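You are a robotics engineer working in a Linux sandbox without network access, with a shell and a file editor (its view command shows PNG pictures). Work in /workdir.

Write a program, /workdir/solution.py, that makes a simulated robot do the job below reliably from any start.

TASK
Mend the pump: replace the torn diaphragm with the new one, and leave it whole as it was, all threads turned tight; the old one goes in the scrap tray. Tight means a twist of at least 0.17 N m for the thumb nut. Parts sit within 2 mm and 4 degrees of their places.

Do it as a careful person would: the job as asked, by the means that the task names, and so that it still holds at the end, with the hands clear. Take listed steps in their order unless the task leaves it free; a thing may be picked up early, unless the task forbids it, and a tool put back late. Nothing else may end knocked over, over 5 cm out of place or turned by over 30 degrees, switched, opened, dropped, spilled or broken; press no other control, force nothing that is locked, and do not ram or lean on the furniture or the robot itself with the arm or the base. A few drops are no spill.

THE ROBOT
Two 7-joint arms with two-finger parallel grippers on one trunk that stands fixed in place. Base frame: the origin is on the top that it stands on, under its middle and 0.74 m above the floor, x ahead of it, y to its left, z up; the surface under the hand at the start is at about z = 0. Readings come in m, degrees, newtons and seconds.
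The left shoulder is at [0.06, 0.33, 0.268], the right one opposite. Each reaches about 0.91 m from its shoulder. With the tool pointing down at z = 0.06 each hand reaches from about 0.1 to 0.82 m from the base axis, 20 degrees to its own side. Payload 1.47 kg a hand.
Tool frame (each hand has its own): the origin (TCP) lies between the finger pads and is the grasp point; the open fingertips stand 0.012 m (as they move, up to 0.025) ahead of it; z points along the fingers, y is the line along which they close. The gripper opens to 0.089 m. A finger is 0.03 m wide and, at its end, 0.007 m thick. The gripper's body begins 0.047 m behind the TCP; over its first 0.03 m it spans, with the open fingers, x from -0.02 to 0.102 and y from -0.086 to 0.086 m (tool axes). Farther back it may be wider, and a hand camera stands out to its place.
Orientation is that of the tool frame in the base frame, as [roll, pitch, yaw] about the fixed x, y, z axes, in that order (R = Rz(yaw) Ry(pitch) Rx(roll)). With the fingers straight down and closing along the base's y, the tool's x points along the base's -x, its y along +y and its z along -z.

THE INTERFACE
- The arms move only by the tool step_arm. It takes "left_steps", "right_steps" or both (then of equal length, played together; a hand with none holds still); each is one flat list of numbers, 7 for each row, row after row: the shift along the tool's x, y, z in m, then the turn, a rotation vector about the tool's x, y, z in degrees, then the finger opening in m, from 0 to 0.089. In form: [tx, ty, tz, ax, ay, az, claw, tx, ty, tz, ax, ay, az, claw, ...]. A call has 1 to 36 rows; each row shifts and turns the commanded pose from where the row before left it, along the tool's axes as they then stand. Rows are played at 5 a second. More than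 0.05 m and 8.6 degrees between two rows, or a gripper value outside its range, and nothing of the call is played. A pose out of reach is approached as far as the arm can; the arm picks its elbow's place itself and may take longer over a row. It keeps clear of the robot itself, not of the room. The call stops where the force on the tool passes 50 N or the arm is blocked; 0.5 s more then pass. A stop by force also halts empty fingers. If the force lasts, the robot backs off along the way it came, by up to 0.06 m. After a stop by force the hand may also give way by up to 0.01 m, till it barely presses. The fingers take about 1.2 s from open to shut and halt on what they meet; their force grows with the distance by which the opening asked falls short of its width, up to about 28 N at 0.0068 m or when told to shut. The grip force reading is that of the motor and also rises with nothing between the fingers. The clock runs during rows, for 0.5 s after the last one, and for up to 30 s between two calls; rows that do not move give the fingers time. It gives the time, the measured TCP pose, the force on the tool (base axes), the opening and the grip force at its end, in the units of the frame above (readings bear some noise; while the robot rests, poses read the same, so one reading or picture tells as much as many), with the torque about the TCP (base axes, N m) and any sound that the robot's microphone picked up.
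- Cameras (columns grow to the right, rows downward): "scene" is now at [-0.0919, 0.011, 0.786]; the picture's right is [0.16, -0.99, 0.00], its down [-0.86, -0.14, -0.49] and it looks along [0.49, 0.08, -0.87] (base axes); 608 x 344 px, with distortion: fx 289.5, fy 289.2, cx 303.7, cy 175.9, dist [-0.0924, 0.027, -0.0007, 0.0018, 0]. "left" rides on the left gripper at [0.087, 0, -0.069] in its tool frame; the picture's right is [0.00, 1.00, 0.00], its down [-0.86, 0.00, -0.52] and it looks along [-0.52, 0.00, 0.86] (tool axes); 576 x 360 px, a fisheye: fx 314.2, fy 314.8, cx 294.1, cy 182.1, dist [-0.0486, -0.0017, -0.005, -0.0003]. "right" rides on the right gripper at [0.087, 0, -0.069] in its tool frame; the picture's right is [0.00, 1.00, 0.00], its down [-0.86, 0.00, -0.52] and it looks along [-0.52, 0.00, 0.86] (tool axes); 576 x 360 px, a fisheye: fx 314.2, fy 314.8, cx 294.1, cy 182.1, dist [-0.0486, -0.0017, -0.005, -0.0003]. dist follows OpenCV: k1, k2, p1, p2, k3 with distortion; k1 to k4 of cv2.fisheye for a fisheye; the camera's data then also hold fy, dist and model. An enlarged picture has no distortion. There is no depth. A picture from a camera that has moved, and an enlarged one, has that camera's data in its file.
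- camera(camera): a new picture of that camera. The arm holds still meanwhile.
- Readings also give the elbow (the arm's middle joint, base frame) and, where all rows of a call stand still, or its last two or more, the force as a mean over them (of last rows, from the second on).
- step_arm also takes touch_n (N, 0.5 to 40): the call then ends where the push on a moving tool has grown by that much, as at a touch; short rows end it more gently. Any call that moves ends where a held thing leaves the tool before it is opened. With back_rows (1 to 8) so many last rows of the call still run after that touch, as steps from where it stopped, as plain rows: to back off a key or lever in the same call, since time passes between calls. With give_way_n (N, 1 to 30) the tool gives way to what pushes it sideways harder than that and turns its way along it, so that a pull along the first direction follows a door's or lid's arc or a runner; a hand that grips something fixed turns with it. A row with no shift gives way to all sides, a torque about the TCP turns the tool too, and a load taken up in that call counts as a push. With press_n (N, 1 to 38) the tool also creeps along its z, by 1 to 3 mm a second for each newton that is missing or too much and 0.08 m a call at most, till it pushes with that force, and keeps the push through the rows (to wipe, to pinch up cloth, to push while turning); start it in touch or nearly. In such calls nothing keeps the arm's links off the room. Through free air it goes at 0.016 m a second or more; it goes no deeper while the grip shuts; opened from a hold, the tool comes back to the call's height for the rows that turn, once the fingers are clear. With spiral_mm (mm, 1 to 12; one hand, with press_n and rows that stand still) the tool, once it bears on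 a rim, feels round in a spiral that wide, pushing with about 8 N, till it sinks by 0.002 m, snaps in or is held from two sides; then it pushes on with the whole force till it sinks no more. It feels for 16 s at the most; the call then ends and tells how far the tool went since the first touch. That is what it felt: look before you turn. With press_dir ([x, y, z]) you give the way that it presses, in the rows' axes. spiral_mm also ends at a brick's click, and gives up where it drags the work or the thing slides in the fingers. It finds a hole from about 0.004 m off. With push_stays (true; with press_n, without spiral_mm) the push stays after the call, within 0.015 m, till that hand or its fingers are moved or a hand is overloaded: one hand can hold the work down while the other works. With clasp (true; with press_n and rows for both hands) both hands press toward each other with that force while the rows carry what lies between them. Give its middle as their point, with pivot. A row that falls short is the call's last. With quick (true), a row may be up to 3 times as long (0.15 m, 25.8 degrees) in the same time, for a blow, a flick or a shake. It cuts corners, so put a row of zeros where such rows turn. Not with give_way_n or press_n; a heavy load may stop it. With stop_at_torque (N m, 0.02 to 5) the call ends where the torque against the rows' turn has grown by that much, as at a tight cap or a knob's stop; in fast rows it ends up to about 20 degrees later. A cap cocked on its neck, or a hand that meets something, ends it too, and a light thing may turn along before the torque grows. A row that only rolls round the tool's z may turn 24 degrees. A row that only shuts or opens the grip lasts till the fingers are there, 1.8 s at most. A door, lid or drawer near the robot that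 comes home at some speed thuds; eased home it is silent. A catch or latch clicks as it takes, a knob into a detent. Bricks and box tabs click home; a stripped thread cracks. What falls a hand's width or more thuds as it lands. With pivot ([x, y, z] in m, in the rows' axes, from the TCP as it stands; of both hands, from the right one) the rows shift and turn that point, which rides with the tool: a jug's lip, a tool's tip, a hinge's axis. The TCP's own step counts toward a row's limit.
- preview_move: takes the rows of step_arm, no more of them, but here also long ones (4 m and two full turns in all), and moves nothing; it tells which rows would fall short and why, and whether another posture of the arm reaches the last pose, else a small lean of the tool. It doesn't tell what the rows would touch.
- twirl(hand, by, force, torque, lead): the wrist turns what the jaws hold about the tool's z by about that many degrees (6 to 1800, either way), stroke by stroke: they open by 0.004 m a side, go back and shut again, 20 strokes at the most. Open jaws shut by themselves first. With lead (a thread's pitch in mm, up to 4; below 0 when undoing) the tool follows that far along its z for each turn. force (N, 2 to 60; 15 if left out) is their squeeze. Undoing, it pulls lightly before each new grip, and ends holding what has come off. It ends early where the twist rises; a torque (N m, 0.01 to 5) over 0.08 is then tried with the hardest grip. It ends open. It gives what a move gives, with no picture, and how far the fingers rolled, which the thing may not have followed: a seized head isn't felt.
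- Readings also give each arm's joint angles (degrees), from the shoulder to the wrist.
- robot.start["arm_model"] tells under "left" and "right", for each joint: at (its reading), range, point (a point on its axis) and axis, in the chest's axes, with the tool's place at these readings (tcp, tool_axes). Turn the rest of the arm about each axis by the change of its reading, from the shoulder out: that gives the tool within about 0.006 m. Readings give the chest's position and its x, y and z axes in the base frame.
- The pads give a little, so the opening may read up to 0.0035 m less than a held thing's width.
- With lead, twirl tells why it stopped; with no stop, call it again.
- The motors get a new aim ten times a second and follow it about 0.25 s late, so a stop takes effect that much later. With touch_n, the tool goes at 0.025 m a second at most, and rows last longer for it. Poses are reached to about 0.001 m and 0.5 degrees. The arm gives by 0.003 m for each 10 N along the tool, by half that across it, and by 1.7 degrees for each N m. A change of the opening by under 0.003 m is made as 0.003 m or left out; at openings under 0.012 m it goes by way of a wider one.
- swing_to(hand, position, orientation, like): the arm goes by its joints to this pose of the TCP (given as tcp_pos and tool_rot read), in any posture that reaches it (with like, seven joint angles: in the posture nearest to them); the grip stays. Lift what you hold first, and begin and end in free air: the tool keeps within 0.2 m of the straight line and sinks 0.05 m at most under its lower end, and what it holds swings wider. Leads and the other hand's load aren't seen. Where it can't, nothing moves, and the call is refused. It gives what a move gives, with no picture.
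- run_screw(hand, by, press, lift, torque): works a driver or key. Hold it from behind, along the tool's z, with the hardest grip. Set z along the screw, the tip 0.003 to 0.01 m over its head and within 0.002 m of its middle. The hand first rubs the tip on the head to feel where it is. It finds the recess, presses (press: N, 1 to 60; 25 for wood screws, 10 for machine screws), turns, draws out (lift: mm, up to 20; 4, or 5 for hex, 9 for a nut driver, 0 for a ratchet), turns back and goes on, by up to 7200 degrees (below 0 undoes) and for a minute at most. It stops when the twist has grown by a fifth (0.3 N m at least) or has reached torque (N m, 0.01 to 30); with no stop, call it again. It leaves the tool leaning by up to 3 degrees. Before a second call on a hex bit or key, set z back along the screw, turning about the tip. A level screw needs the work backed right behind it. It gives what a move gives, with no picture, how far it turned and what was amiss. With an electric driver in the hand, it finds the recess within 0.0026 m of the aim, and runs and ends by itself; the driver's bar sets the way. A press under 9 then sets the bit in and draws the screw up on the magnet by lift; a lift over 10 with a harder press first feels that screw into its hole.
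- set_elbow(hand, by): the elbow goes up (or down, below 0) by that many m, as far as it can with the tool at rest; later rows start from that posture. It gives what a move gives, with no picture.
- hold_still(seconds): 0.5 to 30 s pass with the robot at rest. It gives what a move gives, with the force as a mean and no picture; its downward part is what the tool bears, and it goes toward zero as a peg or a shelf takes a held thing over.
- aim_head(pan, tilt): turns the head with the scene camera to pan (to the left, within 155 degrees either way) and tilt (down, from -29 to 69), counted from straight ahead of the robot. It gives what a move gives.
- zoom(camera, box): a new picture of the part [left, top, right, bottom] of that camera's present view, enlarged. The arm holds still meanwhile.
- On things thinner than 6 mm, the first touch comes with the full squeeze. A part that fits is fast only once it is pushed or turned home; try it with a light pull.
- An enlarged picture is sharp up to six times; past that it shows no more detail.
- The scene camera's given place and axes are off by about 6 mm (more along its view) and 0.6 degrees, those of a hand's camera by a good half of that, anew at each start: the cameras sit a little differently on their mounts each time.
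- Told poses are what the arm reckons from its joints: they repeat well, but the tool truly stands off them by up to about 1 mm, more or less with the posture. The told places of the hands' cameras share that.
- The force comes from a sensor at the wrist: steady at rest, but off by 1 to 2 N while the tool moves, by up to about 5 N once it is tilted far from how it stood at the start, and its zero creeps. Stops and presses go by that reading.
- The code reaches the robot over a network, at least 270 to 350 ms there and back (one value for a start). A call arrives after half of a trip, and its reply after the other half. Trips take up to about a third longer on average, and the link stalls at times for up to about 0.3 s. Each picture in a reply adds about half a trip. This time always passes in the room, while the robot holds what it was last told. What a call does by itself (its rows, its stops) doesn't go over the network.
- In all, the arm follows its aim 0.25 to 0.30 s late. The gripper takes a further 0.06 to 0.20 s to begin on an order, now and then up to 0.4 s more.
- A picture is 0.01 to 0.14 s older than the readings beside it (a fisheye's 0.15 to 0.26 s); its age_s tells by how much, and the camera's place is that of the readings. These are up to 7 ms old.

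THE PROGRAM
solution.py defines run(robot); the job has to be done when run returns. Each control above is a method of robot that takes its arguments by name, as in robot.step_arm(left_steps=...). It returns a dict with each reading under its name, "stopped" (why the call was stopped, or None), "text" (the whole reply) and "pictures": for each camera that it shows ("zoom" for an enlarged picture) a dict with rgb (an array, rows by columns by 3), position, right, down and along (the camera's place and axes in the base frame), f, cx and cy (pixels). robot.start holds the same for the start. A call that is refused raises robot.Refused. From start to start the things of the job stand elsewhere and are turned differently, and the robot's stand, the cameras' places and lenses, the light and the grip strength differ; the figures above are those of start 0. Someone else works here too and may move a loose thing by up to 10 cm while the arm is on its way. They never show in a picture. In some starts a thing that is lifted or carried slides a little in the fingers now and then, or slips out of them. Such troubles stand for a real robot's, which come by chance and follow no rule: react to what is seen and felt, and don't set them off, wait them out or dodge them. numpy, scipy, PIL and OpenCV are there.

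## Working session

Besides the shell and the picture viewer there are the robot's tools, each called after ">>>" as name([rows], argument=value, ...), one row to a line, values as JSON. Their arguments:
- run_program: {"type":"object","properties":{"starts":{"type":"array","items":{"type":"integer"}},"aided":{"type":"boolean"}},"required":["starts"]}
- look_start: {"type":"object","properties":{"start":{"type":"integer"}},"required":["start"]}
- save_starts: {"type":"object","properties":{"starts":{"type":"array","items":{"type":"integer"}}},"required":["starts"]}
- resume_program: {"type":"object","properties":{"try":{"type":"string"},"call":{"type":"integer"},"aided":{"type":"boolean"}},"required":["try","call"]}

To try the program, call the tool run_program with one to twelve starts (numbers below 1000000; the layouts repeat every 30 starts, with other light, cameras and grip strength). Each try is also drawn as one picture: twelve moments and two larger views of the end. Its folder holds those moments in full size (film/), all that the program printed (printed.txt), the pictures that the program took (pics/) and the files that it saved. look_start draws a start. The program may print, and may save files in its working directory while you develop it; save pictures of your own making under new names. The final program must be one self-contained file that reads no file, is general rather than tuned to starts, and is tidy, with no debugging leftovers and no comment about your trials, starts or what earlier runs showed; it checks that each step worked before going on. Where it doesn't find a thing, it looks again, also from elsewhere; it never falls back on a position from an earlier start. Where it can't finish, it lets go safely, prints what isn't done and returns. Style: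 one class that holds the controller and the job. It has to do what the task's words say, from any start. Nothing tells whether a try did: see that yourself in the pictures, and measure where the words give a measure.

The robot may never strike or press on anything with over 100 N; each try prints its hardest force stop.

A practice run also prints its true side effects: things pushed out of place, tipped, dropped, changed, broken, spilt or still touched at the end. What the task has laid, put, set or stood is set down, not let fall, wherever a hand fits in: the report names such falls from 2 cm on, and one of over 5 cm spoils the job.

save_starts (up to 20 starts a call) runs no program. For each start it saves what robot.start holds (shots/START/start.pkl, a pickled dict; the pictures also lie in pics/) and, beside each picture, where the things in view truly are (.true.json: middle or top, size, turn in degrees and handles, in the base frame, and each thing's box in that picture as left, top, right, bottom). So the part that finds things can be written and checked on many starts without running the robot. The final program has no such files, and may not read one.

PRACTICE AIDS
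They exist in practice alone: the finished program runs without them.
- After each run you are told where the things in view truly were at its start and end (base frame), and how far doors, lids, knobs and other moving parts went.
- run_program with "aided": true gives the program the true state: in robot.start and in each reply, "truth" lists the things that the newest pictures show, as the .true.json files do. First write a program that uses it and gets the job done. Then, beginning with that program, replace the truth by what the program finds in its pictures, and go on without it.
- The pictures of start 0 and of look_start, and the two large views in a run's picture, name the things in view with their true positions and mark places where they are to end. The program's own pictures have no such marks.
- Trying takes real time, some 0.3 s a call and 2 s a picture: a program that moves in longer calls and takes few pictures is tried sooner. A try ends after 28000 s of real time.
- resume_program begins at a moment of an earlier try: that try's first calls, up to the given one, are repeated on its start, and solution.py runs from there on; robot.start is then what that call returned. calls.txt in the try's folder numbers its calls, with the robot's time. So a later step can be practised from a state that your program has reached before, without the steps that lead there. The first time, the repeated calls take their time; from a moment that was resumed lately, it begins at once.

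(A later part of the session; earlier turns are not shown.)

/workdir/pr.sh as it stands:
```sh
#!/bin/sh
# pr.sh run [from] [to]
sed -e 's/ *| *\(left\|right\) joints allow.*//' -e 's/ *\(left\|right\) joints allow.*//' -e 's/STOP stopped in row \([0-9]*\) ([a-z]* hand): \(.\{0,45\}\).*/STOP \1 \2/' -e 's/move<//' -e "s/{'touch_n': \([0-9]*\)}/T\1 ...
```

```bash
cd /workdir && sed -n 520,1010p main.py
```

```text
    @staticmethod
    def sample(image, pixels, outside=0):
        flat = pixels.reshape(-1, *pixels.shape[-2:]).astype(np.float32)
        values = cv2.remap(image, flat, None, cv2.INTER_LINEAR, borderValue=outside)
        return values.reshape(pixels.shape[:-1] + image.shape[2:])

    def contrast(self, view, pixels, normals, blur):
        """The step in colour across the given directions at these pixels, in grey levels."""
        smooth = cv2.GaussianBlur(view.rgb, (0, 0), blur)
        slopes = [self.sample(cv2.Sobel(smooth, -1, 1 - axis, axis), pixels) * normals[..., axis, None]
                  for axis in (0, 1)]
        return norm(slopes[0] + slopes[1], axis=-1) * blur / 4

    def visible_edges(self, view, thing, seen):
        """The edge points in sight of a thing at a pose in the camera's frame, and their normals."""
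        clear = ~shadowed(thing.solids, thing.edges, inv(seen)[:3, 3])
        points = apply(seen, thing.edges)
        pixels = self.project(view, points)
        in_tool = apply(inv(view.tool) @ view.pose, points)
        between_fingers = (abs(in_tool[:, 1]) < view.gap / 2) & (view.camera != "scene")
        covered = self.sample(view.hidden, pixels, outside=2)
        clear &= (covered < 0.5) | ((covered < 1.01) & between_fingers)
        tangents = self.project(view, apply(seen, thing.edges + 0.1 * MM * thing.tangents)) - pixels
        normals = tangents[:, ::-1] * (1, -1) / (norm(tangents, axis=1)[:, None] + 1e-9)
        return thing.edges[clear], normals[clear]

    def snap(self, views, thing, poses, tolerance):
        """Of many poses close together, the number of that whose edges lie best on the pictures'."""
        scores = np.zeros(len(poses))
        for view in views:
            seen = inv(view.pose) @ poses
            usual = seen[len(seen) // 2]
            edges, normals = self.visible_edges(view, thing, usual)
            if len(edges) >= 10:
                blur = np.clip(tolerance * view.f / usual[2, 3], 1, 8)
                step = self.contrast(view, self.project(view, apply(seen, edges)), normals, blur)
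                scores += (step / (step + 20)).mean(1)
        return scores.argmax() if scores.any() else len(poses) // 2

    def match(self, view, thing, seen, reach):
        """Looks across each edge of the thing for the picture's edge, up to reach away."""
        edges, normals = self.visible_edges(view, thing, seen)
        if len(edges) < 10:
            return None
        points = apply(seen, edges)
        scale = view.f / points[:, 2]
        offsets = np.linspace(-1, 1, 41) * np.maximum(reach * scale, 3)[:, None]
        pixels = self.project(view, points)[:, None] + offsets[..., None] * normals[:, None]
        step = self.contrast(view, pixels, normals[:, None], 1.2)
        best = (step * np.exp(-np.linspace(-0.6, 0.6, 41) ** 2)).argmax(1)
        rows = np.arange(len(edges))
        weight = step[rows, best] / (step[rows, best] + 12) * (best % 40 > 0)
        return Record(edges=edges, normals=normals, pixels=pixels[rows, best], weight=weight, scale=scale)

    def fit(self, views, thing, seen_at, spread, first=None):
        """Adjusts numbers until the thing's edges lie on those of the pictures.

        seen_at(numbers, view) is the thing's pose in that camera's frame, spread how far each
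        number may well be from zero. Returns the numbers and how well each edge point agrees.
        """
        spread = np.array(spread, float)
        numbers = np.zeros(len(spread))

        def errors(trial):
            return np.concatenate([
                ((self.project(view, apply(seen_at(trial * spread, view), m.edges)) - m.pixels) * m.normals).sum(1)
                / m.scale for view, m in zip(views, matches)]) / MM

        for reach in (2.5, 1.8, 1.2, 0.8):
            poses = first or [seen_at(numbers * spread, view) for view in views]
            matches = [self.match(view, thing, seen, reach * MM) for view, seen in zip(views, poses)]
            if None in matches:
                return numbers * spread, np.zeros(1)
            strength = np.concatenate([m.weight for m in matches])
            blur = np.concatenate([np.maximum(0.25, 0.6 / m.scale / MM) for m in matches])
            for width in (8, 4, 2, 1) if first else (reach / 2, reach / 3):
                error = errors(numbers)
                slopes = np.array([errors(numbers + 0.01 * unit) - error for unit in np.eye(len(spread))]) / 0.01
                weighted = slopes * strength / (1 + (error / width) ** 2)
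                numbers -= np.linalg.solve(weighted @ slopes.T + np.eye(len(spread)), weighted @ error + numbers)
            first = None
        return numbers * spread, strength * np.exp(-0.5 * (errors(numbers) / blur) ** 2)

    def settle(self, views, thing, pose, spread):
        """Fits a pose to pictures; spread holds three shifts and three turns in the base's axes."""
        middle = frame(apply(pose, thing.middle)[0])

        def moved(numbers):
            return middle @ frame(numbers[:3], numbers[3:]) @ inv(middle) @ pose

        numbers, agreements = self.fit(views, thing, lambda x, view: inv(view.pose) @ moved(x), spread)
        return moved(numbers), agreements

    def snap_near(self, views, thing, pose, reach, depth=0.0):
        """Shifts and turns a pose to where the edges lie best, within reach in plan and depth in height."""
        step = max(reach / (6 if depth else 12), MM / 2, depth / 6)
        middle = frame(apply(pose, thing.middle)[0])
        turns = np.array([upright((0, 0, 0), yaw) for yaw in (span(5, 2.5) if thing.period else [0])])
        shifts = np.array(list(product(span(reach, step), span(reach, step), span(depth, 1.5 * step))))
        nearby = np.repeat(turns[None], len(shifts), axis=0)
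        nearby[..., :3, 3] = shifts[:, None]
        poses = middle @ nearby.reshape(-1, 4, 4) @ inv(middle) @ pose
        return poses[self.snap(views, thing, poses, 0.7 * step)]

    def home_in(self, view, thing, pose, reach, depth=0.0):
        """Finds a thing by its edges within reach of a pose in plan; depth frees its height."""
        pose, agreements = self.settle([view], thing, self.snap_near([view], thing, pose, reach),
                                       (5 * MM, 5 * MM, depth, 0, 0, 5 if thing.period else 0))
        return pose, agreements.mean()

    @staticmethod
    def skin(thing, rest):
        """Points on top of a thing lying in a way, grouped by colour, and a ring just outside it."""
        plan = np.array(list(product(span(thing.radius * 1.5, thing.radius / 12), repeat=2)))
        height, index = top_of(thing, rest, plan)
        colours = np.array([solid.colour for solid in thing.solids] + [None])[index]
        groups = {colour: np.c_[plan, height][colours == colour] for colour in set(colours) - {None}}
        inside = (index >= 0).astype(np.uint8).reshape(int(np.sqrt(len(plan))), -1)
        distance = cv2.distanceTransform(1 - inside, cv2.DIST_L2, 3).ravel()
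        ring = np.c_[plan, np.full(len(plan), np.median(height[index >= 0]))][(distance > 1.5) & (distance < 3.5)]
        total = sum(np.sqrt(len(points)) for points in groups.values())
        patches = [(colour, points, np.sqrt(len(points)) / total) for colour, points in groups.items()]
        return [(colour, apply(inv(rest), some(points, 55)), weight)
                for colour, points, weight in patches + [(thing.colour, ring, -0.5)]]

    def likeness(self, views, skin, poses):
        """How well the pictures' colours suit a thing at each of these poses, up to 1."""
        return sum(weight * self.sample(view.colours[colour],
                                        self.project(view, apply(inv(view.pose) @ poses, points))).mean(-1)
                   for view in views for colour, points, weight in skin) / len(views)

    def guesses(self, views, thing, near, radius, rest, relief=None):
        """The poses within radius of a place at which the colours suit a thing lying in that way.

        It rests on the relief, or else at the height of the place.
        """
        skin = self.skin(thing, rest)
        step = max(min(thing.radius / 8, 8 * MM), radius / 70)
        plan = np.array(list(product(span(radius, step), repeat=2))) + near[:2]
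        symmetry = thing.period if abs(rest[2, 2]) > 0.99 else 360
        layers = []
        for yaw in np.arange(0, symmetry or 1, 7.5 if thing.period else 20):
            turned = upright((0, 0, 0), yaw) @ rest
            floor = np.full(len(plan), near[2])
            if relief is not None:
                points = apply(turned, some(thing.edges, 89))
                floor = (self.on_bench(relief, plan[:, None] + points[:, :2]) - points[:, 2]).max(1)
            layers.append(np.repeat(turned[None], len(plan), axis=0))
            layers[-1][:, :3, 3] += np.c_[plan, floor]
        scores = np.array([self.likeness(views, skin, layer) for layer in layers])
        found = []
        while len(found) < 3 and scores.max() > 0.25:
            layer, place = np.unravel_index(scores.argmax(), scores.shape)
            found.append(Record(pose=layers[layer][place], likeness=scores.max(), reach=1.5 * step))
            scores[:, norm(plan - plan[place], axis=1) < thing.radius * 0.7] = 0
        return found

    def note(self, thing, pose):
        """Takes a pose as the thing's; of two that look the same, the one nearer to the last."""
        if thing.period == 180 and thing.pose is not None and pose[:3, 0] @ thing.pose[:3, 0] < 0:
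            pose = pose @ frame(turn=(0, 0, 180))
        thing.pose, thing.lost = pose, False

    def find(self, view, thing, near, radius):
        """Updates an upright thing's pose from one picture. Returns whether it was seen."""
        guesses, skin, found = self.guesses([view], thing, near, radius, np.eye(4)), self.skin(thing, np.eye(4)), []
        if thing.pose is not None:
            guesses.append(Record(pose=thing.pose, reach=3 * MM))
        for guess in guesses:
            pose, agreement = self.home_in(view, thing, guess.pose, guess.reach)
            likeness = self.likeness([view], skin, pose)
            if likeness > 0.35 and agreement > 0.25:
                found.append((likeness + agreement, pose))
        if found:
            self.note(thing, max(found, key=lambda entry: entry[0])[1])
        return bool(found)

    @staticmethod
    def rests(thing):
        """Ways in which a part may lie, each with its middle over the origin."""
        tilts = (20, 44, 65, 90, 115, 142, 160)
        turns = [(0, 0, 0), (0, 180, 0)] + [(0, tilt, 0) for tilt in tilts]
        turns += [(tilt, 0, 0) for tilt in tilts if thing.period]
        for turn in turns:
            pose = frame(turn=turn)
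            yield frame((*-apply(pose, thing.middle)[0, :2], -apply(pose, thing.edges)[:, 2].min())) @ pose

    def weigh(self, views, thing, pose):
        """Fits a pose freely to several pictures. Returns it and how convincing it is; 1 is enough."""
        for _ in range(2):
            pose, agreements = self.settle(views, thing, pose, (4 * MM,) * 3 + (8,) * 3)
        middle = apply(pose, thing.middle)[0]
        twin = any(other.handles and norm(apply(other.pose, other.middle) - middle) < 6 * MM
                   for other in self.others(thing))
        likeness = self.likeness(views, self.skin(thing, frame(-middle * (1, 1, 0)) @ pose), pose)
        if twin or self.on_bench(self.clutter, middle[:2]) or likeness < 0.35 or agreements.mean() < 0.33:
            return pose, 0
        sunk = ramp(-apply(pose, thing.edges)[:, 2].min(), 2 * MM, 8 * MM)
        return pose, likeness + 4 * (agreements - 0.2).sum() / len(thing.edges) / len(views) - sunk

    def come_to_rest(self, views, thing, floor):
        """Corrects a part's pose by the bench, tray or seat that it lies on, since pictures tell heights poorly."""
        middle = frame(apply(thing.pose, thing.middle)[0])
        turn = turn_between(thing.pose[:3, 2], (0, 0, np.sign(thing.pose[2, 2])))
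        if norm(turn) < 6:
            thing.pose = middle @ frame(turn=turn) @ inv(middle) @ thing.pose
        points = apply(thing.pose, thing.edges)
        gap = (points[:, 2] - self.on_bench(cv2.erode(floor, np.ones((3, 3))), points[:, :2])).min()
        if self.on_seat(thing):
            gap = 0 if thing.threaded else self.risen(thing)
        elif points[:, 2].min() > 0.01:
            return
        if abs(gap) < 5 * MM:
            thing.pose = self.settle(views, thing, raised(thing.pose, -gap), (3 * MM, 3 * MM, 0, 0, 0, 3))[0]

    def recognise(self, views, thing, near):
        """Finds a part lying in any way in pictures from several sides. Returns whether it is there."""
        floor = cv2.morphologyEx(self.relief(thing, clutter=False), cv2.MORPH_OPEN, np.ones((4, 4)))
        radius = 0.03 + thing.radius / 2
        guesses = [self.guesses(views, thing, near, radius, rest, floor)[:2] for rest in self.rests(thing)]
        tilted = sorted(sum(guesses[2:], []), key=lambda guess: -guess.likeness)
        poses = [self.snap_near(views, thing, guess.pose, max(guess.reach, 3 * MM), 7 * MM)
                 for guess in sum(guesses[:2], tilted[:10])]
        if norm(self.seat_of(thing)[:2, 3] - near[:2]) < radius:
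            poses += [raised(self.seat_of(thing), rise) for rise in (0, 3 * MM, 6 * MM, 10 * MM)]
        pose, score = max((self.weigh(views, thing, pose) for pose in poses), key=lambda entry: entry[1],
                          default=(None, 0))
        if score < 1:
            return False
        self.note(thing, pose)
        self.come_to_rest(views, thing, floor)
        return True

    def in_sight(self, thing, points, eye):
        """Which points no other thing hides from an eye."""
        return ~np.any([shadowed(other.solids, apply(inv(other.pose), points), apply(inv(other.pose), eye[None])[0])
                        for other in self.others(thing)], axis=0)

    def spots(self, view, thing, near, radius):
        """Places within radius where a picture shows the thing's colour, those of no known thing first."""
        known = np.zeros_like(view.hidden)
        for other in self.others(thing):
            for solid in other.solids:
                if (solid.colour == "brass") == (thing.colour == "brass"):
                    self.cover(view, known, apply(other.pose, corners_of(solid)))
        share = view.colours[thing.colour] * (1 - 0.6 * cv2.dilate(known, np.ones((7, 7))))
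        ground = np.dstack([BENCH, self.relief(thing, clutter=False) + thing.middle[0, 2]])
        wanted = (norm(BENCH - near[:2], axis=2) < radius) & (self.clutter == 0)
        wanted[wanted] = self.in_sight(thing, ground[wanted], view.pose[:3, 3])
        plan = self.sample(share, self.project(view, apply(inv(view.pose), ground))) * wanted
        size = thing.radius / CELL
        scores = cv2.GaussianBlur(plan, (0, 0), size / 2) - 0.6 * cv2.GaussianBlur(plan, (0, 0), 1.5 * size)
        while scores.max() > 0.1:
            place = ground[np.unravel_index(scores.argmax(), scores.shape)]
            scores[norm(BENCH - place[:2], axis=2) < 0.02 + thing.radius] = 0
            yield place

    # ------------------------------------------------------------------ room on the bench

    @staticmethod
    def cells(plan):
        cells = np.clip(np.rint((plan - BENCH[0, 0]) / CELL).astype(int), 0, np.array(BENCH.shape[1::-1]) - 1)
        return cells[..., 1], cells[..., 0]

    def on_bench(self, grid, plan):
        return grid[self.cells(plan)]

    def relief(self, without, clutter=True):
        """The height of everything on the bench but one thing."""
        heights = self.clutter * clutter
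        for thing in self.others(without):
            near = norm(BENCH - apply(thing.pose, thing.middle)[0, :2], axis=2) < thing.radius + 3 * CELL
            heights[near] = np.maximum(heights[near], top_of(thing, thing.pose, BENCH[near], CELL / 3)[0])
        return heights

    def map_clutter(self, view):
        """Takes whatever is neither bare bench nor a known thing as an obstacle.

        Small ones count as low; big ones rise steeply from their near edge, as a propped-up leaflet does.
        """
        bare = view.colours["bench"].copy()
        for thing in (self.whole_pump, self.tray, self.new):
            around = thing.corners[:, None] + 6 * MM * np.array(list(product((-1, 1), (-1, 1), (0,))))
            self.cover(view, bare, apply(thing.pose, around.reshape(-1, 3)))
        ground = np.dstack([BENCH, np.zeros(BENCH.shape[:2])])
        taken = self.sample(bare, self.project(view, apply(inv(view.pose), ground))) < 0.5
        taken = cv2.morphologyEx(taken.astype(np.uint8), cv2.MORPH_OPEN, np.ones((3, 3), np.uint8))
        pieces = cv2.connectedComponents(cv2.morphologyEx(taken, cv2.MORPH_CLOSE, np.ones((5, 5), np.uint8)))[1]
        big = (pieces > 0) & (np.bincount(pieces.ravel())[pieces] * CELL ** 2 > 0.1 ** 2)
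        behind_foot = np.zeros(big.shape)
        for column in range(1, big.shape[1]):
            behind_foot[:, column] = (behind_foot[:, column - 1] + CELL) * big[:, column]
        self.clutter = np.where(big, np.minimum(0.03 + 1.8 * behind_foot, 0.3), 0.05 * taken)

    @staticmethod
    def distance_to(obstacles):
        return cv2.distanceTransform((~obstacles).astype(np.uint8), cv2.DIST_L2, 5) * CELL

    def clearance(self, relief):
        """For each layer over the bench, the distance in plan to what reaches up into it; inside, below 0."""
        layers = [relief > level - MM for level in np.arange(0, TRAVEL_Z, LEVEL)]
        return np.array([self.distance_to(layer) - self.distance_to(~layer) for layer in layers])

    def room(self, clearance, points):
        """The least gap beside each set of points."""
        layers = np.clip(points[..., 2] // LEVEL, 0, len(clearance) - 1).astype(int)
        return clearance[(layers, *self.cells(points[..., :2]))].min(-1)

    def awkwardness(self, headings):
        """A cost for headings that wind the wrist far or swing the camera away from the robot."""
        wind = abs(wrap(headings - heading_of(self.tool()) + self.wind()))
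        return 0.1 * ramp(wind, 30, 120) + 2 * ramp(wind, 120, 165) + 0.4 * ramp(abs(wrap(headings)), 90, 0)

    def tool_on(self, handle, pitch, depth, slide=0.0):
        """The pose of the tool that grips a handle, in the thing's frame."""
        return handle.pose @ frame((slide, 0, 0), (0, pitch, 0)) @ frame((0, 0, depth - self.fingertip(handle.width)))

    def grips(self, thing, pose):
        """The ways in which the hand has room, or nearly, to grip a thing lying at a pose; the best first.

        A plain one is from straight above an upright thing, as it is needed at the pump.
        """
        clearance, grips = self.clearance(self.relief(thing)), []
        turns = [upright((0, 0, 0), yaw) for yaw in np.arange(0, 360, thing.period or 15)]
        for handle, tight in product(thing.handles, (False, True)):
            opening = handle.width + 8 * MM if tight else handle.opening
            probes, rolls = self.hand_probes(opening), {0, 180 if handle.makeshift else thing.period}
            for turn, pitch, depth, slide, roll in product(turns, handle.pitches, {handle.depth, MM},
                                                           handle.slides, rolls):
                tool = pose @ turn @ self.tool_on(handle, pitch, depth, slide) @ upright((0, 0, 0), roll)
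                lean = norm(lean_of(tool))
                if lean > 45 or abs(tool[2, 1]) > 0.5:
                    continue
                gap = self.room(clearance, apply(tool, probes))
                plain = handle is thing.handles[0] and not (pitch or slide) and depth == handle.depth and lean < 0.5
                cost = (self.awkwardness(heading_of(tool)) + ramp(gap, 0.02, 0) + 4 * ramp(gap, 2 * CELL, -2 * CELL)
                        + lean / 60 + abs(pitch) / 80 + 0.4 * (depth <= MM) + 0.4 * (tight + bool(slide))
                        + 1.5 * (not plain) + 2.5 * handle.makeshift)
                if gap > -2.5 * CELL:
                    grips.append(Record(tool=tool, handle=handle, opening=opening, plain=plain, cost=cost))
        return sorted(grips, key=lambda grip: grip.cost)

    def stance(self):
        """The tool pose that sets the held thing on the origin, as upright as the hand allows."""
        down = pointing_down((0, 0, 0), 0)
        turn = turn_between((down @ self.in_hand)[:3, 2], (0, 0, 1))
        for share in np.linspace(min(1, 60 / (norm(turn) + 1e-9)), 0, 13):
            tool = frame(turn=share * turn) @ down
            lowest = apply(tool @ self.in_hand, self.held.edges)[:, 2].min()
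            hand = apply(tool, self.hand_probes(self.held_gap, self.held_gap + 0.016))[:, 2].min()
            if hand > lowest - 3 * MM:
                break
        return frame((*-apply(tool @ self.in_hand, self.held.middle)[0, :2], -min(lowest, hand))) @ tool

    def free_place(self, thing):
        """A pose on bare bench near the pump for the held thing, with room to take it up again."""
        relief, pump = self.relief(thing), self.pump.pose[:2, 3]
        free = self.distance_to(relief > 0)
        places = np.array(list(product(span(0.3, 0.012), repeat=2))) + pump
        around, ease = self.on_bench(free, places) - thing.radius, self.ease(self.hand, places)
        possible = (around > 0.005) & (ease > 0)
        if not possible.any():
            raise RuntimeError(f"there is no room for the {thing.name}")
        places, around, ease = places[possible], around[possible], ease[possible]
        stances = [upright((0, 0, 0), heading) @ self.stance() for heading in np.arange(0, 360, 30)]
        clearance, probes = self.clearance(relief), self.hand_probes(thing.opening)
        gaps = np.array([self.room(clearance, np.c_[places, 0 * ease][:, None]
                                   + np.maximum(apply(stance, probes), (-1, -1, LEVEL))) for stance in stances])
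        way = np.linspace(pump, places, 12, axis=1)
        passed_over = (self.on_bench(free, way) < thing.radius).sum(1) / 12 * norm(places - pump, axis=1)
        cost = (self.awkwardness(np.arange(0, 360, 30))[:, None] + 3 * ramp(gaps, 0.025, 0) + ramp(around, 0.04, 0)
                + ramp(ease, 0.06, 0) + 2 * norm(places - pump, axis=1) + 8 * passed_over)
        for _ in range(4 * TRIES):
            heading, place = np.unravel_index(cost.argmin(), cost.shape)
            tool = frame((*places[place], 0)) @ stances[heading]
            if self.reaches(tool):
                return tool @ self.in_hand
            cost[heading] += 5 * (norm(places - places[place], axis=1) < 0.06)
        raise RuntimeError(f"no free place for the {thing.name} is within reach")

    # ------------------------------------------------------------------ getting to know the bench

    def scan_bench(self):
        """Finds the pump, the tray and the new diaphragm with the scene camera."""
        wanted = [self.whole_pump, self.tray, self.new]
        for pan, tilt in ((0, 60), (30, 58), (-30, 58), (0, 45)):
            self.call("aim_head", pan=pan, tilt=tilt)
            middle = np.array([0.25, 0.3 * np.sin(np.radians(pan)), 0])
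            view = self.look(middle, 0.33, "scene")
            for thing in wanted:
                if thing.pose is None:
                    self.find(view, thing, middle, 0.3)
            if all(thing.pose is not None for thing in wanted):
                return view
        missing = [thing.name for thing in wanted if thing.pose is None]
        raise RuntimeError("could not find the " + " and the ".join(missing))

    def survey(self):
        """Views the pump from all round, to get its pose and the hand camera's true mounting."""
        pump, hand = self.whole_pump, self.hand
        for start in (135, 115):
            views, poses = [], []
            for turn, height in ((0, 0.2), (85, 0.15), (170, 0.2), (255, 0.15)):
                heading = yaw_of(self.tool()) + start - turn - self.wind()
                go = self.move if turn else self.travel
                go(pointing_down(pump.pose[:3, 3] + (0, 0, height), heading))
                view = self.look(pump.pose[:3, 3] + (0, 0, 0.05), 0.1 if views else 0.16)
                pose, agreement = self.home_in(view, pump, pump.pose, 0.03, depth=4 * MM)
                if agreement > 0.4:
                    views.append(view)
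                    poses.append(pose)
            if len(views) < 3:
                continue
            guess = upright((*np.mean([pose[:2, 3] for pose in poses], axis=0), 0), yaw_of(poses[0]))
            numbers, agreements = self.fit(
                views, pump, lambda x, v: inv(v.pose @ frame(x[:3], x[3:6])) @ guess @ upright((*x[6:8], 0), x[8]),
                [4 * MM] * 3 + [0.3] * 3 + [0.02, 0.02, 5], [inv(v.pose) @ pose for v, pose in zip(views, poses)])
            if agreements.mean() > 0.25:
                self.mount[hand] = self.mount[hand] @ frame(numbers[:3], numbers[3:6])
                pump.pose = self.pump_for[hand] = guess @ upright((*numbers[6:8], 0), numbers[8])
                return
        raise RuntimeError("could not measure the pump")

    def get_bearings(self):
        for hand in SIDE:
            self.hand = hand
            self.rest()
        view = self.scan_bench()
        rough = self.whole_pump.pose
        places = [thing.pose[:3, 3] for thing in (self.whole_pump, self.tray, self.new)]
        for hand in sorted(SIDE, key=lambda hand: self.ease(hand, places).min()):
            self.use(hand)
            self.survey()
        self.use(self.hand)
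        self.scene_shift = frame(self.pump.pose[:3, 3] - rough[:3, 3])
        view.pose = self.scene_shift @ view.pose
        for thing in (self.tray, self.new):
            thing.pose = self.scene_shift @ thing.pose
        for thing in (self.old, self.plate, self.head, *self.nuts):
            thing.pose = self.seat_of(thing)
        self.map_clutter(view)

    def viewpoints(self, thing, place):
        """Tool poses for viewing a place from all round: for each side the nearest in which the hand has room."""
        clearance, probes = self.clearance(self.relief(thing)), self.hand_probes(WIDE_OPEN)
        over = np.r_[self.workable_near(place), max(TRAVEL_Z, place[2] + 0.1)]
        offsets = sorted(product(span(0.125, 0.04), span(0.125, 0.04), (0, 0.08, 0.16)), key=norm)

        def suits(goal):
            camera = goal @ self.mount[self.hand]
            x, y, depth = apply(inv(camera), place[None])[0]
            return (abs(x) < 0.7 * depth and abs(y) < 0.45 * depth and self.ease(self.hand, goal[:3, 3]) > 0
                    and self.room(clearance, apply(goal, probes)) > 0.01
                    and self.in_sight(thing, place[None], camera[:3, 3]))

        for heading in heading_of(self.tool()) - self.wind() + np.array([135, 45, -45, -135]):
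            goals = filter(suits, (pointing_down(over + offset, heading) for offset in offsets))
            yield from islice(filter(self.reaches, islice(goals, 0, 30, 3)), 1)

    def examine(self, thing, place):
        """Views a place from all round. Returns whether the thing is there."""
        self.use_hand_for(place)
        views = []
        for hand in (self.hand, OTHER[self.hand]):
            self.use(hand)
            views += [self.look(place, thing.radius + 0.045)
                      for goal in self.viewpoints(thing, place) if self.travel(goal, WIDE_OPEN)]
            if len(views) > 1:
                return self.recognise(views, thing, place)
        return False

    def wide_views(self, near):
        """Pictures round a place from one viewpoint after another, each with the radius that it takes in."""
        for radius, turn in ((0.1, 0), (0.33, None), (0.25, 120), (0.25, -120), (0.45, None), (0.35, 0)):
            if turn is None:
                self.rest()
            else:
                over = self.workable_near(np.clip(near[:2], (0.18, -0.25), (0.36, 0.25)))
                self.travel(pointing_down((*over, VIEW_Z), heading_of(self.tool()) + turn), WIDE_OPEN)
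            yield self.look(near, radius, "scene" if turn is None else None), radius

    def find_tray(self):
        near = self.tray.pose[:3, 3]
        if not any(self.find(view, self.tray, near, radius) for view, radius in self.wide_views(near)):
            raise RuntimeError("could not find the scrap tray")

    def likely_places(self, thing):
        """Where a lost part may be. On the pump its colour tells little, so that is viewed in any case."""
        near, seat = thing.pose[:3, 3] * (1, 1, 0), self.seat_of(thing)[:3, 3]
        if norm((seat - near)[:2]) < 0.035:
```

```bash
cd /workdir && sed -n 1010,1510p main.py
```

```text
        if norm((seat - near)[:2]) < 0.035:
            yield near + (0, 0, seat[2] + thing.height)
        for view, radius in self.wide_views(near):
            yield from islice(self.spots(view, thing, near, radius), 1 if radius < 0.2 else 3)

    def search(self, thing):
        tried = []
        for place in self.likely_places(thing):
            if sum(norm(place - before) < 0.025 for before in tried) < 1 + (len(tried) > 6):
                tried.append(place)
                if self.examine(thing, place):
                    return
        raise RuntimeError(f"could not find the {thing.name}")

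    # ------------------------------------------------------------------ taking and putting

    def standing(self, position, heading):
        """The held thing's upright pose at a position when the tool has that heading."""
        return upright(position, heading - yaw_of(inv(self.in_hand)))

    def grasp(self, handle):
        """Shuts the jaws. Returns whether they hold something of the handle's width."""
        self.jaws(0.0)
        return abs(self.read("finger_gap") - handle.width) < 3 * MM

    def let_go(self, thing):
        opening = thing.opening
        if self.held:
            thing.pose, opening = self.tool() @ self.in_hand, max(opening, self.held_gap + 0.014)
        self.held = None
        self.jaws(opening)

    def still_held(self):
        """Checks the grip; a thing that has left it is to be looked for near the hand."""
        if self.held and self.read("finger_gap") < self.held_gap - 5 * MM:
            print(f"The {self.held.name} has left the fingers.")
            thing = self.held
            self.let_go(thing)
            thing.lost = True
        return self.held is not None

    def hold(self, thing, pose, clearness=1.0):
        """Notes how a gripped thing lies in the hand, and how well a picture agreed with that."""
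        self.held, self.held_gap = thing, float(self.read("finger_gap"))
        self.in_hand, self.clearness = inv(self.tool()) @ pose, clearness

    def look_at(self, thing, pose, margin=0.012):
        return self.look(apply(pose, thing.middle)[0], thing.radius + margin)

    def check_hold(self):
        """Looks whether the held thing has slid between the pads, and if so measures it anew."""
        thing = self.held
        view = self.look_at(thing, self.tool() @ self.in_hand)
        if not self.still_held():
            return False
        expected = view.tool @ self.in_hand
        pose, agreements = self.settle([view], thing, expected, (MM, MM, 0, 0, 0, 0))
        if norm(pose[:3, 3] - expected[:3, 3]) < 0.4 * MM and agreements.mean() > 0.75 * self.clearness:
            return True
        pads = frame((0, 0, 0.015))

        def slid(x, y, z, pitch):
            return view.tool @ pads @ frame((x, y, z), (0, pitch, 0)) @ inv(pads) @ self.in_hand

        slides = list(product(span(8 * MM, MM), [0], span(10 * MM, MM), span(20, 4)))
        rough = slides[self.snap([view], thing, np.array([slid(*slide) for slide in slides]), 0.6 * MM)]
        numbers, agreements = self.fit([view], thing, lambda x, v: inv(v.pose) @ slid(*(rough + x)),
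                                       (3 * MM, 0.5 * MM, 3 * MM, 6))
        self.hold(thing, slid(*(rough + numbers)), agreements.mean())
        print(f"The {thing.name} has slid in the fingers.")
        return True

    def seat_heading(self):
        """The heading at which the fingers pass between the studs, with the wrist least wound."""
        headings = yaw_of(self.pump.pose) + np.array([-90, 90])
        return headings[self.awkwardness(headings).argmin()]

    def reach_down(self, grip):
        """Lowers the open hand round a thing. Returns whether nothing was in the way."""
        start = self.tool()
        self.move(raised(grip, start[2, 3] - grip[2, 3]))
        if self.move(grip, 4 * MM, touch_n=5):
            self.lift(start[2, 3] - self.tool()[2, 3])
            return False
        return True

    def draw_off(self, thing, pose):
        """Lifts a gripped thing clear of the studs; one that sticks is taken back down."""
        start = self.tool()
        self.hold(thing, pose)
        stopped = self.lift(TRAVEL_Z - start[2, 3], 0.008, touch_n=10)
        if self.still_held() and stopped:
            self.move(start, 4 * MM, touch_n=4)
        return not stopped

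    def take_from_pump(self, thing):
        pose = upright((*self.seat_of(thing)[:2, 3], thing.pose[2, 3]), yaw_of(thing.pose))
        grip = pointing_down(pose[:3, 3] + (0, 0, thing.grip_z), self.seat_heading())
        return (self.travel(raised(grip, thing.height + 0.015), thing.opening) and self.reach_down(grip)
                and self.grasp(thing.handles[0]) and self.draw_off(thing, pose))

    def hover(self, thing, grip):
        """Brings the open hand low over a thing on the bench. Returns whether it got there."""
        hand = apply(grip.tool, self.hand_probes(grip.opening))
        top = max(HOVER_TIPS, apply(thing.pose, thing.edges)[:, 2].max() + 0.012)
        blocked = (self.on_bench(self.relief(thing), hand[:, :2]) + 5 * MM - hand[:, 2]).max()
        return self.travel(raised(grip.tool, max(top - hand[:, 2].min(), blocked)), grip.opening)

    def take_from_bench(self, thing, grip):
        """Takes an upright thing, after a close look whether it is still there."""
        place, heading = thing.pose[:3, 3], yaw_of(grip.tool)
        thing.lost = True
        if not (self.hover(thing, grip) and self.find(self.look_at(thing, thing.pose, 0.025), thing, place, 0.02)):
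            return False
        turn = wrap(yaw_of(thing.pose) + 90 - heading, 180) if thing.period else 0
        if norm(thing.pose[:3, 3] - place) > 0.012 or abs(turn) > 15:
            return False
        tool = pointing_down(thing.pose[:3, 3] + (0, 0, thing.grip_z), heading + turn)
        if not (self.reach_down(tool) and self.grasp(grip.handle)):
            thing.lost = True
            return False
        self.hold(thing, *self.home_in(self.look_at(thing, thing.pose), thing, thing.pose, 3 * MM))
        return True

    def withdraw(self, opening):
        """Opens a level hand and takes it back from the other one."""
        self.jaws(opening)
        self.move(self.tool() @ frame((0, 0, -0.12)))
        self.rest()

    def hand_over(self, thing):
        """Passes a thing that is held from below to the other hand, which grips it from above."""
        giver, taker, top = self.hand, OTHER[self.hand], thing.handles[0]
        level = frame(MEETING, (-90 * SIDE[giver], 0, 0)) @ pointing_down((0, 0, 0), -90 * SIDE[giver])
        if not (self.travel(level) and self.still_held()):
            return
        pose, given_at = self.tool() @ self.in_hand, apply(inv(self.in_hand), np.array([(0, 0, 0.025)]))[0]
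        tools = [pose @ upright((0, -0.9 * given_at[1] * bool(thing.period), 0), yaw) @ self.tool_on(top, 0, MM)
                 for yaw in np.arange(0, 360, thing.period or 5)]
        tool = max(tools, key=lambda tool: tool[2, 0])
        self.held, self.hand = None, taker
        if (self.travel(tool @ frame((0, 0, -0.06)), top.opening)
                and not self.move(tool, 4 * MM, touch_n=5) and self.grasp(top)):
            self.hand = giver
            self.withdraw(self.held_gap + 0.016)
            self.hand = taker
        else:
            self.withdraw(top.opening)
            self.hand = giver
        self.hold(thing, pose)

    def set_right(self, thing, grip):
        """Picks up a thing that lies badly and puts it on free bench, as upright as it can."""
        if self.hover(thing, grip) and self.reach_down(grip.tool) and self.grasp(grip.handle):
            if self.draw_off(thing, thing.pose) and grip.handle.side == "below" and not grip.handle.makeshift:
                self.hand_over(thing)
            for _ in range(TRIES):
                if self.still_held():
                    self.put_on_bench(thing)
        thing.lost = True

    def choose_grip(self, thing, failed):
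        """The best grip that either hand reaches, if possible one unlike those that have failed."""
        def alike(grip, tools):
            ways = [inv(tool) @ grip.tool for tool in tools]
            return sum(norm(way[:3, 3]) < 0.01 and norm(turn_of(way)) < 18 for way in ways)

        for leeway, hand in product((1.4, np.inf), (self.hand, OTHER[self.hand])):
            self.use(hand)
            grips, too_far = self.grips(thing, thing.pose), []
            for grip in grips:
                grip.cost += 3 * alike(grip, failed)
            grips.sort(key=lambda grip: grip.cost)
            for grip in grips:
                if len(too_far) < 8 * TRIES and grip.cost < grips[0].cost + leeway and not alike(grip, too_far):
                    if self.reaches(grip.tool):
                        return grip
                    too_far.append(grip.tool)
        raise RuntimeError(f"no hand can get at the {thing.name}")

    def take(self, thing, *other_stops):
        """Gets a thing into the hand, from wherever it is now and however it lies."""
        failed = []
        for _ in range(3 * TRIES):
            if thing.lost:
                self.search(thing)
                if norm(thing.pose[:3, 3] - self.tray.pose[:3, 3]) < self.tray.radius + thing.radius + 0.02:
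                    self.find_tray()    # what fell there may have shifted it
            self.use_hand_for(*(stop.pose[:3, 3] for stop in (thing, self.pump, *other_stops)))
            if self.on_seat(thing):
                taken = self.unscrew(thing) if thing.threaded else self.take_from_pump(thing)
                thing.lost = not taken
            else:
                grip = self.choose_grip(thing, failed)
                failed.append(grip.tool)
                taken = self.take_from_bench(thing, grip) if grip.plain else self.set_right(thing, grip)
            if self.still_held() and taken:
                return
            self.let_go(thing)
        raise RuntimeError(f"could not take the {thing.name}")

    def carry_over(self, pose, height):
        """Brings the held thing to a height over a pose. Returns whether it is there."""
        arrived = self.travel(raised(pose, height) @ inv(self.in_hand))
        return self.still_held() and arrived

    def line_up(self, pose, height):
        """Brings the held thing exactly over a pose, also if it has slid on the way."""
        if not (self.carry_over(pose, height) and self.check_hold()):
            return False
        self.move(raised(pose, height) @ inv(self.in_hand))
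        return self.still_held()

    def height_over(self, pose):
        return (self.tool() @ self.in_hand)[2, 3] - pose[2, 3]

    def lower_onto(self, pose, mouth=3 * MM):
        """Lowers the held thing till it touches, slowly from the height at which it first may.

        Returns how far over the pose it then is.
        """
        for height, pace in ((mouth + 3 * MM, 4 * MM), (-7 * MM, MM)):
            goal = raised(pose, height) @ inv(self.in_hand)
            if self.height_over(pose) > height + MM and self.move(goal, pace, touch_n=4):
                break
        return self.height_over(pose)

    def stuck_above(self, pose, height):
        """Whether the held thing has stopped higher than that, and not just slid down in the fingers."""
        return (self.still_held() and self.height_over(pose) > height
                and self.check_hold() and self.height_over(pose) > height)

    def set_down(self, pose):
        """Lowers the held thing onto a pose and lets go there. Returns whether it stands there."""
        thing = self.held
        height = self.lower_onto(pose)
        if not self.still_held() or height < -6 * MM or height > 9 * MM:
            return False
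        self.let_go(thing)
        thing.pose = pose
        return True

    def seen_at(self, thing, tolerance):
        """Backs off from a thing just put down and looks whether it stands where it was put."""
        self.lift(max(0.04, TRAVEL_Z - self.tool()[2, 3]))
        seen, agreement = self.home_in(self.look_at(thing, thing.pose, 0.02), thing, thing.pose, tolerance + 2 * MM)
        thing.lost = agreement < 0.2 or norm(seen[:3, 3] - thing.pose[:3, 3]) > tolerance
        return not thing.lost

    def put_on_bench(self, thing):
        pose = self.free_place(thing)
        if self.carry_over(pose, HOVER_TIPS) and self.set_down(pose):
            return True
        if self.held:
            self.clutter[norm(BENCH - pose[:2, 3], axis=2) < 0.02] = 0.05
        return False

    def tray_in_place(self):
        """Looks whether the tray is where it was known to be; if not, finds it."""
        before = self.tray.pose
        seen, agreement = self.home_in(self.look_at(self.tray, before, 0.02), self.tray, before, 0.01)
        if agreement > 0.25:
            self.tray.pose = seen
        else:
            self.find_tray()
        return norm(self.tray.pose[:3, 3] - before[:3, 3]) < 0.01

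    def put_in_tray(self, thing):
        middle = self.tray.pose[:3, 3] + (0, 0, 4 * MM)
        grips = [grip for grip in self.grips(thing, upright(middle)) if grip.plain]
        pose = self.standing(middle, yaw_of(grips[0].tool if grips else self.tool()))
        return (self.carry_over(pose, HOVER_TIPS) and self.tray_in_place() and self.carry_over(pose, HOVER_TIPS)
                and self.set_down(pose) and self.seen_at(thing, 0.01) and self.tray_in_place())

    def work_home(self, pose, mouth):
        """Lowers the held part into its place. Returns whether it is home.

        At the mouth the hand feels round for the way in. Deeper down it lifts the part and tries
        again a little to one side, since rubbing there would tip a valve over.
        """
        self.lower_onto(pose, mouth)
        if self.stuck_above(pose, 2 * MM) and self.height_over(pose) > mouth - MM:
            self.play([frame()] * 2, press_n=6, spiral_mm=4)
        stuck = self.height_over(pose)
        for x, y in ((0, 0), (1, 0), (-1, 0), (0, 1), (0, -1), (1, 1), (-1, -1), (1, -1), (-1, 1)):
            if not (self.still_held() and 2 * MM < self.height_over(pose) < mouth - MM):
                break
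            beside = frame((0.6 * x * MM, 0.6 * y * MM, 0)) @ pose
            self.lift(3 * MM)
            self.move(raised(beside, stuck + 3 * MM) @ inv(self.in_hand))
            self.lower_onto(beside, stuck + 2 * MM)
        return self.still_held() and self.height_over(pose) < 2 * MM

    def lay_aside(self):
        """Puts a part that did not go in on the bench, to be viewed and gripped afresh. Returns False."""
        thing = self.held
        if self.still_held():
            self.lift(max(TRAVEL_Z - self.tool()[2, 3], 0), 0.008)
        if self.still_held() and self.put_on_bench(thing):
            thing.lost = True
        return False

    def put_in_pump(self, thing):
        pose = self.seat_of(thing)
        if not thing.period:
            pose = self.standing(pose[:3, 3], self.seat_heading())
        tips = STUD_TOP - pose[2, 3]
        if not (self.line_up(pose, tips + 0.014) and self.work_home(pose, tips if thing.period else 4 * MM)):
            return self.lay_aside()
        self.let_go(thing)
        thing.pose = pose
        return self.seen_at(thing, 2 * MM)

    def bring(self, thing, put, *other_stops):
        for _ in range(TRIES):
            if self.held is None:
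                self.take(thing, *other_stops)
            if put(thing):
                return
        raise RuntimeError(f"could not put the {thing.name} in its place")

    def check_valves(self):
        """Looks whether the valves still stand in the fitted plate, and puts back any that does not."""
        self.use_hand_for(self.plate.pose[:3, 3])
        self.travel(pointing_down((*self.plate.pose[:2, 3], TRAVEL_Z), self.seat_heading()), WIDE_OPEN)
        view = self.look_at(self.plate, self.plate.pose)
        for valve in self.valves:
            valve.pose = self.seat_of(valve)
            valve.lost = not self.find(view, valve, valve.pose[:3, 3], 3 * MM)
        for valve in self.valves:
            if valve.lost:
                self.search(valve)
            if not self.on_seat(valve):
                self.bring(valve, self.put_in_pump)

    def fit_head(self):
        """Puts the head on, aimed at the valves as they stand; a failed try may have upset them."""
        for _ in range(TRIES):
            self.check_valves()
            middle = np.mean([(inv(self.pump.pose) @ valve.pose)[:2, 3] for valve in self.valves], axis=0)
            self.head.seat[:2, 3] = np.clip(middle, -0.6 * MM, 0.6 * MM)
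            self.take(self.head)
            if self.put_in_pump(self.head):
                return
            if self.held or self.head.lost:
                self.bring(self.head, self.put_on_bench)
        raise RuntimeError("could not put the pump head in its place")

    # ------------------------------------------------------------------ the thumb nuts

    def straddle(self, nut, wind):
        """Puts the open jaws round a nut on its stud, with the wrist wound ready."""
        position = self.seat_of(nut)[:3, 3] + (0, 0, self.risen(nut) + nut.grip_z)
        if norm(self.tool()[:3, 3] - position) > 0.01:
            if not self.travel(pointing_down((*position[:2], TRAVEL_Z), yaw_of(self.tool())), nut.opening):
                return False
        self.opening[self.hand] = nut.opening
        self.roll(self.wind() - wind)
        return self.reach_down(pointing_down(position, yaw_of(self.tool())))

    def holds_fast(self):
        """Whether the gripped nut resists a short pull; a free one is left a little higher."""
        before, force = self.tool(), self.read("wrist_force")[2]
        self.lift(4 * MM, 1.5 * MM)
        if self.read("wrist_force")[2] > force - 3.5:
            return False
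        self.move(before)
        return True

    def stroke(self, nut, angle, **options):
        """Turns the gripped nut, going along with its thread."""
        risen = self.risen(nut)
        rise = np.clip(risen - THREAD_PITCH * angle / 360, -THREAD_PITCH, THREAD_LENGTH) - risen
        nut.pose = raised(nut.pose, rise)
        return self.roll(angle, -rise, **options)

    def swing_back(self, nut, wind):
        self.jaws(nut.opening - 0.006)
        self.roll(self.wind() - wind)

    def unscrew(self, nut):
        """Turns a nut off its stud. Returns whether it is in the hand."""
        nut.pose = raised(self.seat_of(nut), np.clip(self.risen(nut), 0, THREAD_LENGTH))
        if not self.straddle(nut, -STROKE / 2):
            return False
        for _ in range(STROKES):
            if not self.grasp(nut.handles[0]):
                return False
            self.stroke(nut, -STROKE)
            if self.risen(nut) > THREAD_LENGTH - THREAD_PITCH / 2 and not self.holds_fast():
                return self.draw_off(nut, upright(self.tool()[:3, 3] - (0, 0, nut.grip_z)))
            self.swing_back(nut, -STROKE / 2)
        return False

    def start_thread(self, nut):
        """Sets the held nut on its stud and gives it a first turn. Returns whether it is on."""
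        seat = self.seat_of(nut)
        tip = STUD_TOP - seat[2, 3]
        if not self.carry_over(self.standing(seat[:3, 3], yaw_of(self.tool())), tip + 0.024):
            return self.lay_aside()
        self.roll(self.wind() - STROKE / 2)
        pose = self.standing(seat[:3, 3], yaw_of(self.tool()))
        if not self.line_up(pose, tip + 0.022):
            return self.lay_aside()
        self.lower_onto(raised(pose, tip))
        if self.stuck_above(pose, tip - 2 * MM):
            self.play([frame()] * 2, press_n=5, spiral_mm=3)
        if self.still_held():
            self.play([self.in_hand @ frame(turn=(0, 0, -8)) @ inv(self.in_hand)] * 36, press_n=4)
        if not (self.still_held() and 0 < self.height_over(seat) < tip - 2 * MM):
            return self.lay_aside()
        self.let_go(nut)
        nut.pose = raised(seat, THREAD_LENGTH - THREAD_PITCH)
        return True

    def run_down(self, nut):
        """Turns a started nut down, slowly near the end. Returns whether it came tight there."""
        if not self.straddle(nut, STROKE / 2):
            return False
        for _ in range(STROKES):
            if not self.grasp(nut.handles[0]):
                break
            pace = 23.5 if self.risen(nut) > THREAD_PITCH / 2 else 8.4
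            if self.stroke(nut, STROKE, pace=pace, stop_at_torque=0.14) and self.tighten(nut):
                return self.risen(nut) < 1.5 * THREAD_PITCH
            self.swing_back(nut, STROKE / 2)
        return False

    def tighten(self, nut):
        """Turns a nut on in small steps, reading the twist after each. Returns whether it is tight."""
        self.swing_back(nut, 30)
        zero = self.read("wrist_torque")[2]
        twists, borne = [0, 0], 0
        gripped = self.grasp(nut.handles[0])
        while gripped and borne < TWIST_AIM and len(twists) < (32 if borne > 0.1 else 12):
            self.roll(3)
            twists.append(self.read("wrist_torque")[2] - zero)
            borne = max(borne, np.median(twists[-3:]))
        self.jaws(nut.opening)
        print(f"The {nut.name} bears a twist of {borne:.2f} N m.")
        return borne >= TWIST_LEAST

    def screw_on(self, nut):
        """Screws a nut on; one that does not come tight on the head is taken off and started anew."""
        for _ in range(TRIES):
            self.bring(nut, self.start_thread)
            nut.lost = not self.run_down(nut)
            self.let_go(nut)
            if not nut.lost:
                nut.pose = self.seat_of(nut)
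                return
        raise RuntimeError(f"the {nut.name} did not come tight")

    # ------------------------------------------------------------------ the job

    def give_up(self):
        """Puts down what is in the hand, if it can, and gets the hands clear."""
        try:
            if self.still_held():
                self.put_on_bench(self.held)
        except (RuntimeError, self.robot.Refused) as trouble:
            print("Could not put the part down:", trouble)
        if self.still_held() and not self.lift(-self.tool()[2, 3], 4 * MM, touch_n=4):
            print(f"The {self.held.name} is still in the hand.")
            return
        self.held = None
        self.jaws(float(self.read("finger_gap")) + 0.016)

    def plan(self):
        """The steps of the job, each as its name, a method and that method's arguments."""
        steps = [("find the parts", self.get_bearings, ())]
        steps += [(f"take off the {part.name}", self.bring, (part, self.put_on_bench))
                  for part in (*self.nuts, self.head, self.plate)]
        steps += [("lay the torn diaphragm in the tray", self.bring, (self.old, self.put_in_tray, self.tray))]
        steps += [(f"fit the {part.name}", self.bring, (part, self.put_in_pump)) for part in (self.new, self.plate)]
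        steps += [("fit the pump head", self.fit_head, ())]
        return steps + [(f"screw on the {nut.name}", self.screw_on, (nut,)) for nut in self.nuts]

    def run(self):
        steps = self.plan()
        for number, (_, action, arguments) in enumerate(steps):
            try:
                action(*arguments)
            except (RuntimeError, self.robot.Refused) as trouble:
                print(f"Stopped: {trouble}. Not done:", "; ".join(step[0] for step in steps[number:]))
                self.give_up()
                break
        else:
            print("The pump is mended.")
        self.rest()


def run(robot):
    PumpMender(robot).run()
```

```bash
cd /workdir && cat build.py && cat pq.sh pz.sh; ls *.py; cat dev*.py | head -120
```

```text
"""build.py [resume=RUN:N] [chaos=DICT] [last=K] [hook=FILE]"""
import sys,pickle,base64
o=dict(a.split('=',1) for a in sys.argv[1:])
res=''
if 'resume' in o:
    run,n=o['resume'].split(':'); res=base64.b64encode(pickle.load(open(f'runs/{run}/log.pkl','rb'))['checks'][int(n)]).decode()
open('solution.py','w').write(open('main.py').read()+f"\n\nRESUME={res!r}\nCHAOS={o.get('chaos','{}')}\nLAST={o.get('last',99)}\nHOOK=None\n"+(open(o['hook']).read() if 'hook' in o else '')+open('dev/trace.py').read())
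#!/bin/sh
# brief trace
W=${W:-200} ./pr.sh $1 $2 $3 | grep -v "checkpoint" | sed -e 's/ F\[[^]]*\] Tz[-0-9.]*//' | awk '/travel<(examine|rest|search)/ && !/STOP/ {next} {print}'
#!/bin/sh
# very brief trace: pz.sh run from to keep
./pq.sh $1 $2 $3 | grep -v "look examine\|travel<\(wide\|likely\|exam\|rest\|<list\)\|jaws<travel" | sed -E "s/ (pump_[a-z]*|valve_pla|thumb_nut|new_diaph|torn_diap|scrap_tra)\(([^)]*)\)/ \1{\2}/g; s/ ${4:-XXX}\{([^}]*)\}/ T(\1)/g; s/ [a-z_]*\{[^}]*\}//g" | cut -c1-${C:-170}
build.py
c1.py
cl.py
crop.py
edit1.py
edit2.py
edit3.py
edit4.py
edit5.py
g1.py
geo.py
l1.py
main.py
main_v1.py
main_v2.py
main_v3.py
main_v4.py
main_v5.py
main_v6.py
main_v7.py
main_v8.py
mont.py
o1.py
o2.py
o3.py
o4.py
o5.py
o6.py
o7.py
o8.py
off.py
rec.py
rec2.py
solution.py
summ.py
t1.py
t2.py
t3.py
t4.py
t5.py
t6.py
t7.pycat: 'dev*.py': No such file or directory
```

```bash
cd /workdir && python - <<'E'
from PIL import Image
names=['098','162','219','278','337','396']
ims=[Image.open(f'runs/040_start208/pics/{n}_zoom.png').convert('RGB').resize((400,400)) for n in names]
W=Image.new('RGB',(1200,800))
for i,im in enumerate(ims): W.paste(im,((i%3)*400,(i//3)*400))
W.save('/tmp/m208.png')
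E
```

```text
(no output)
```

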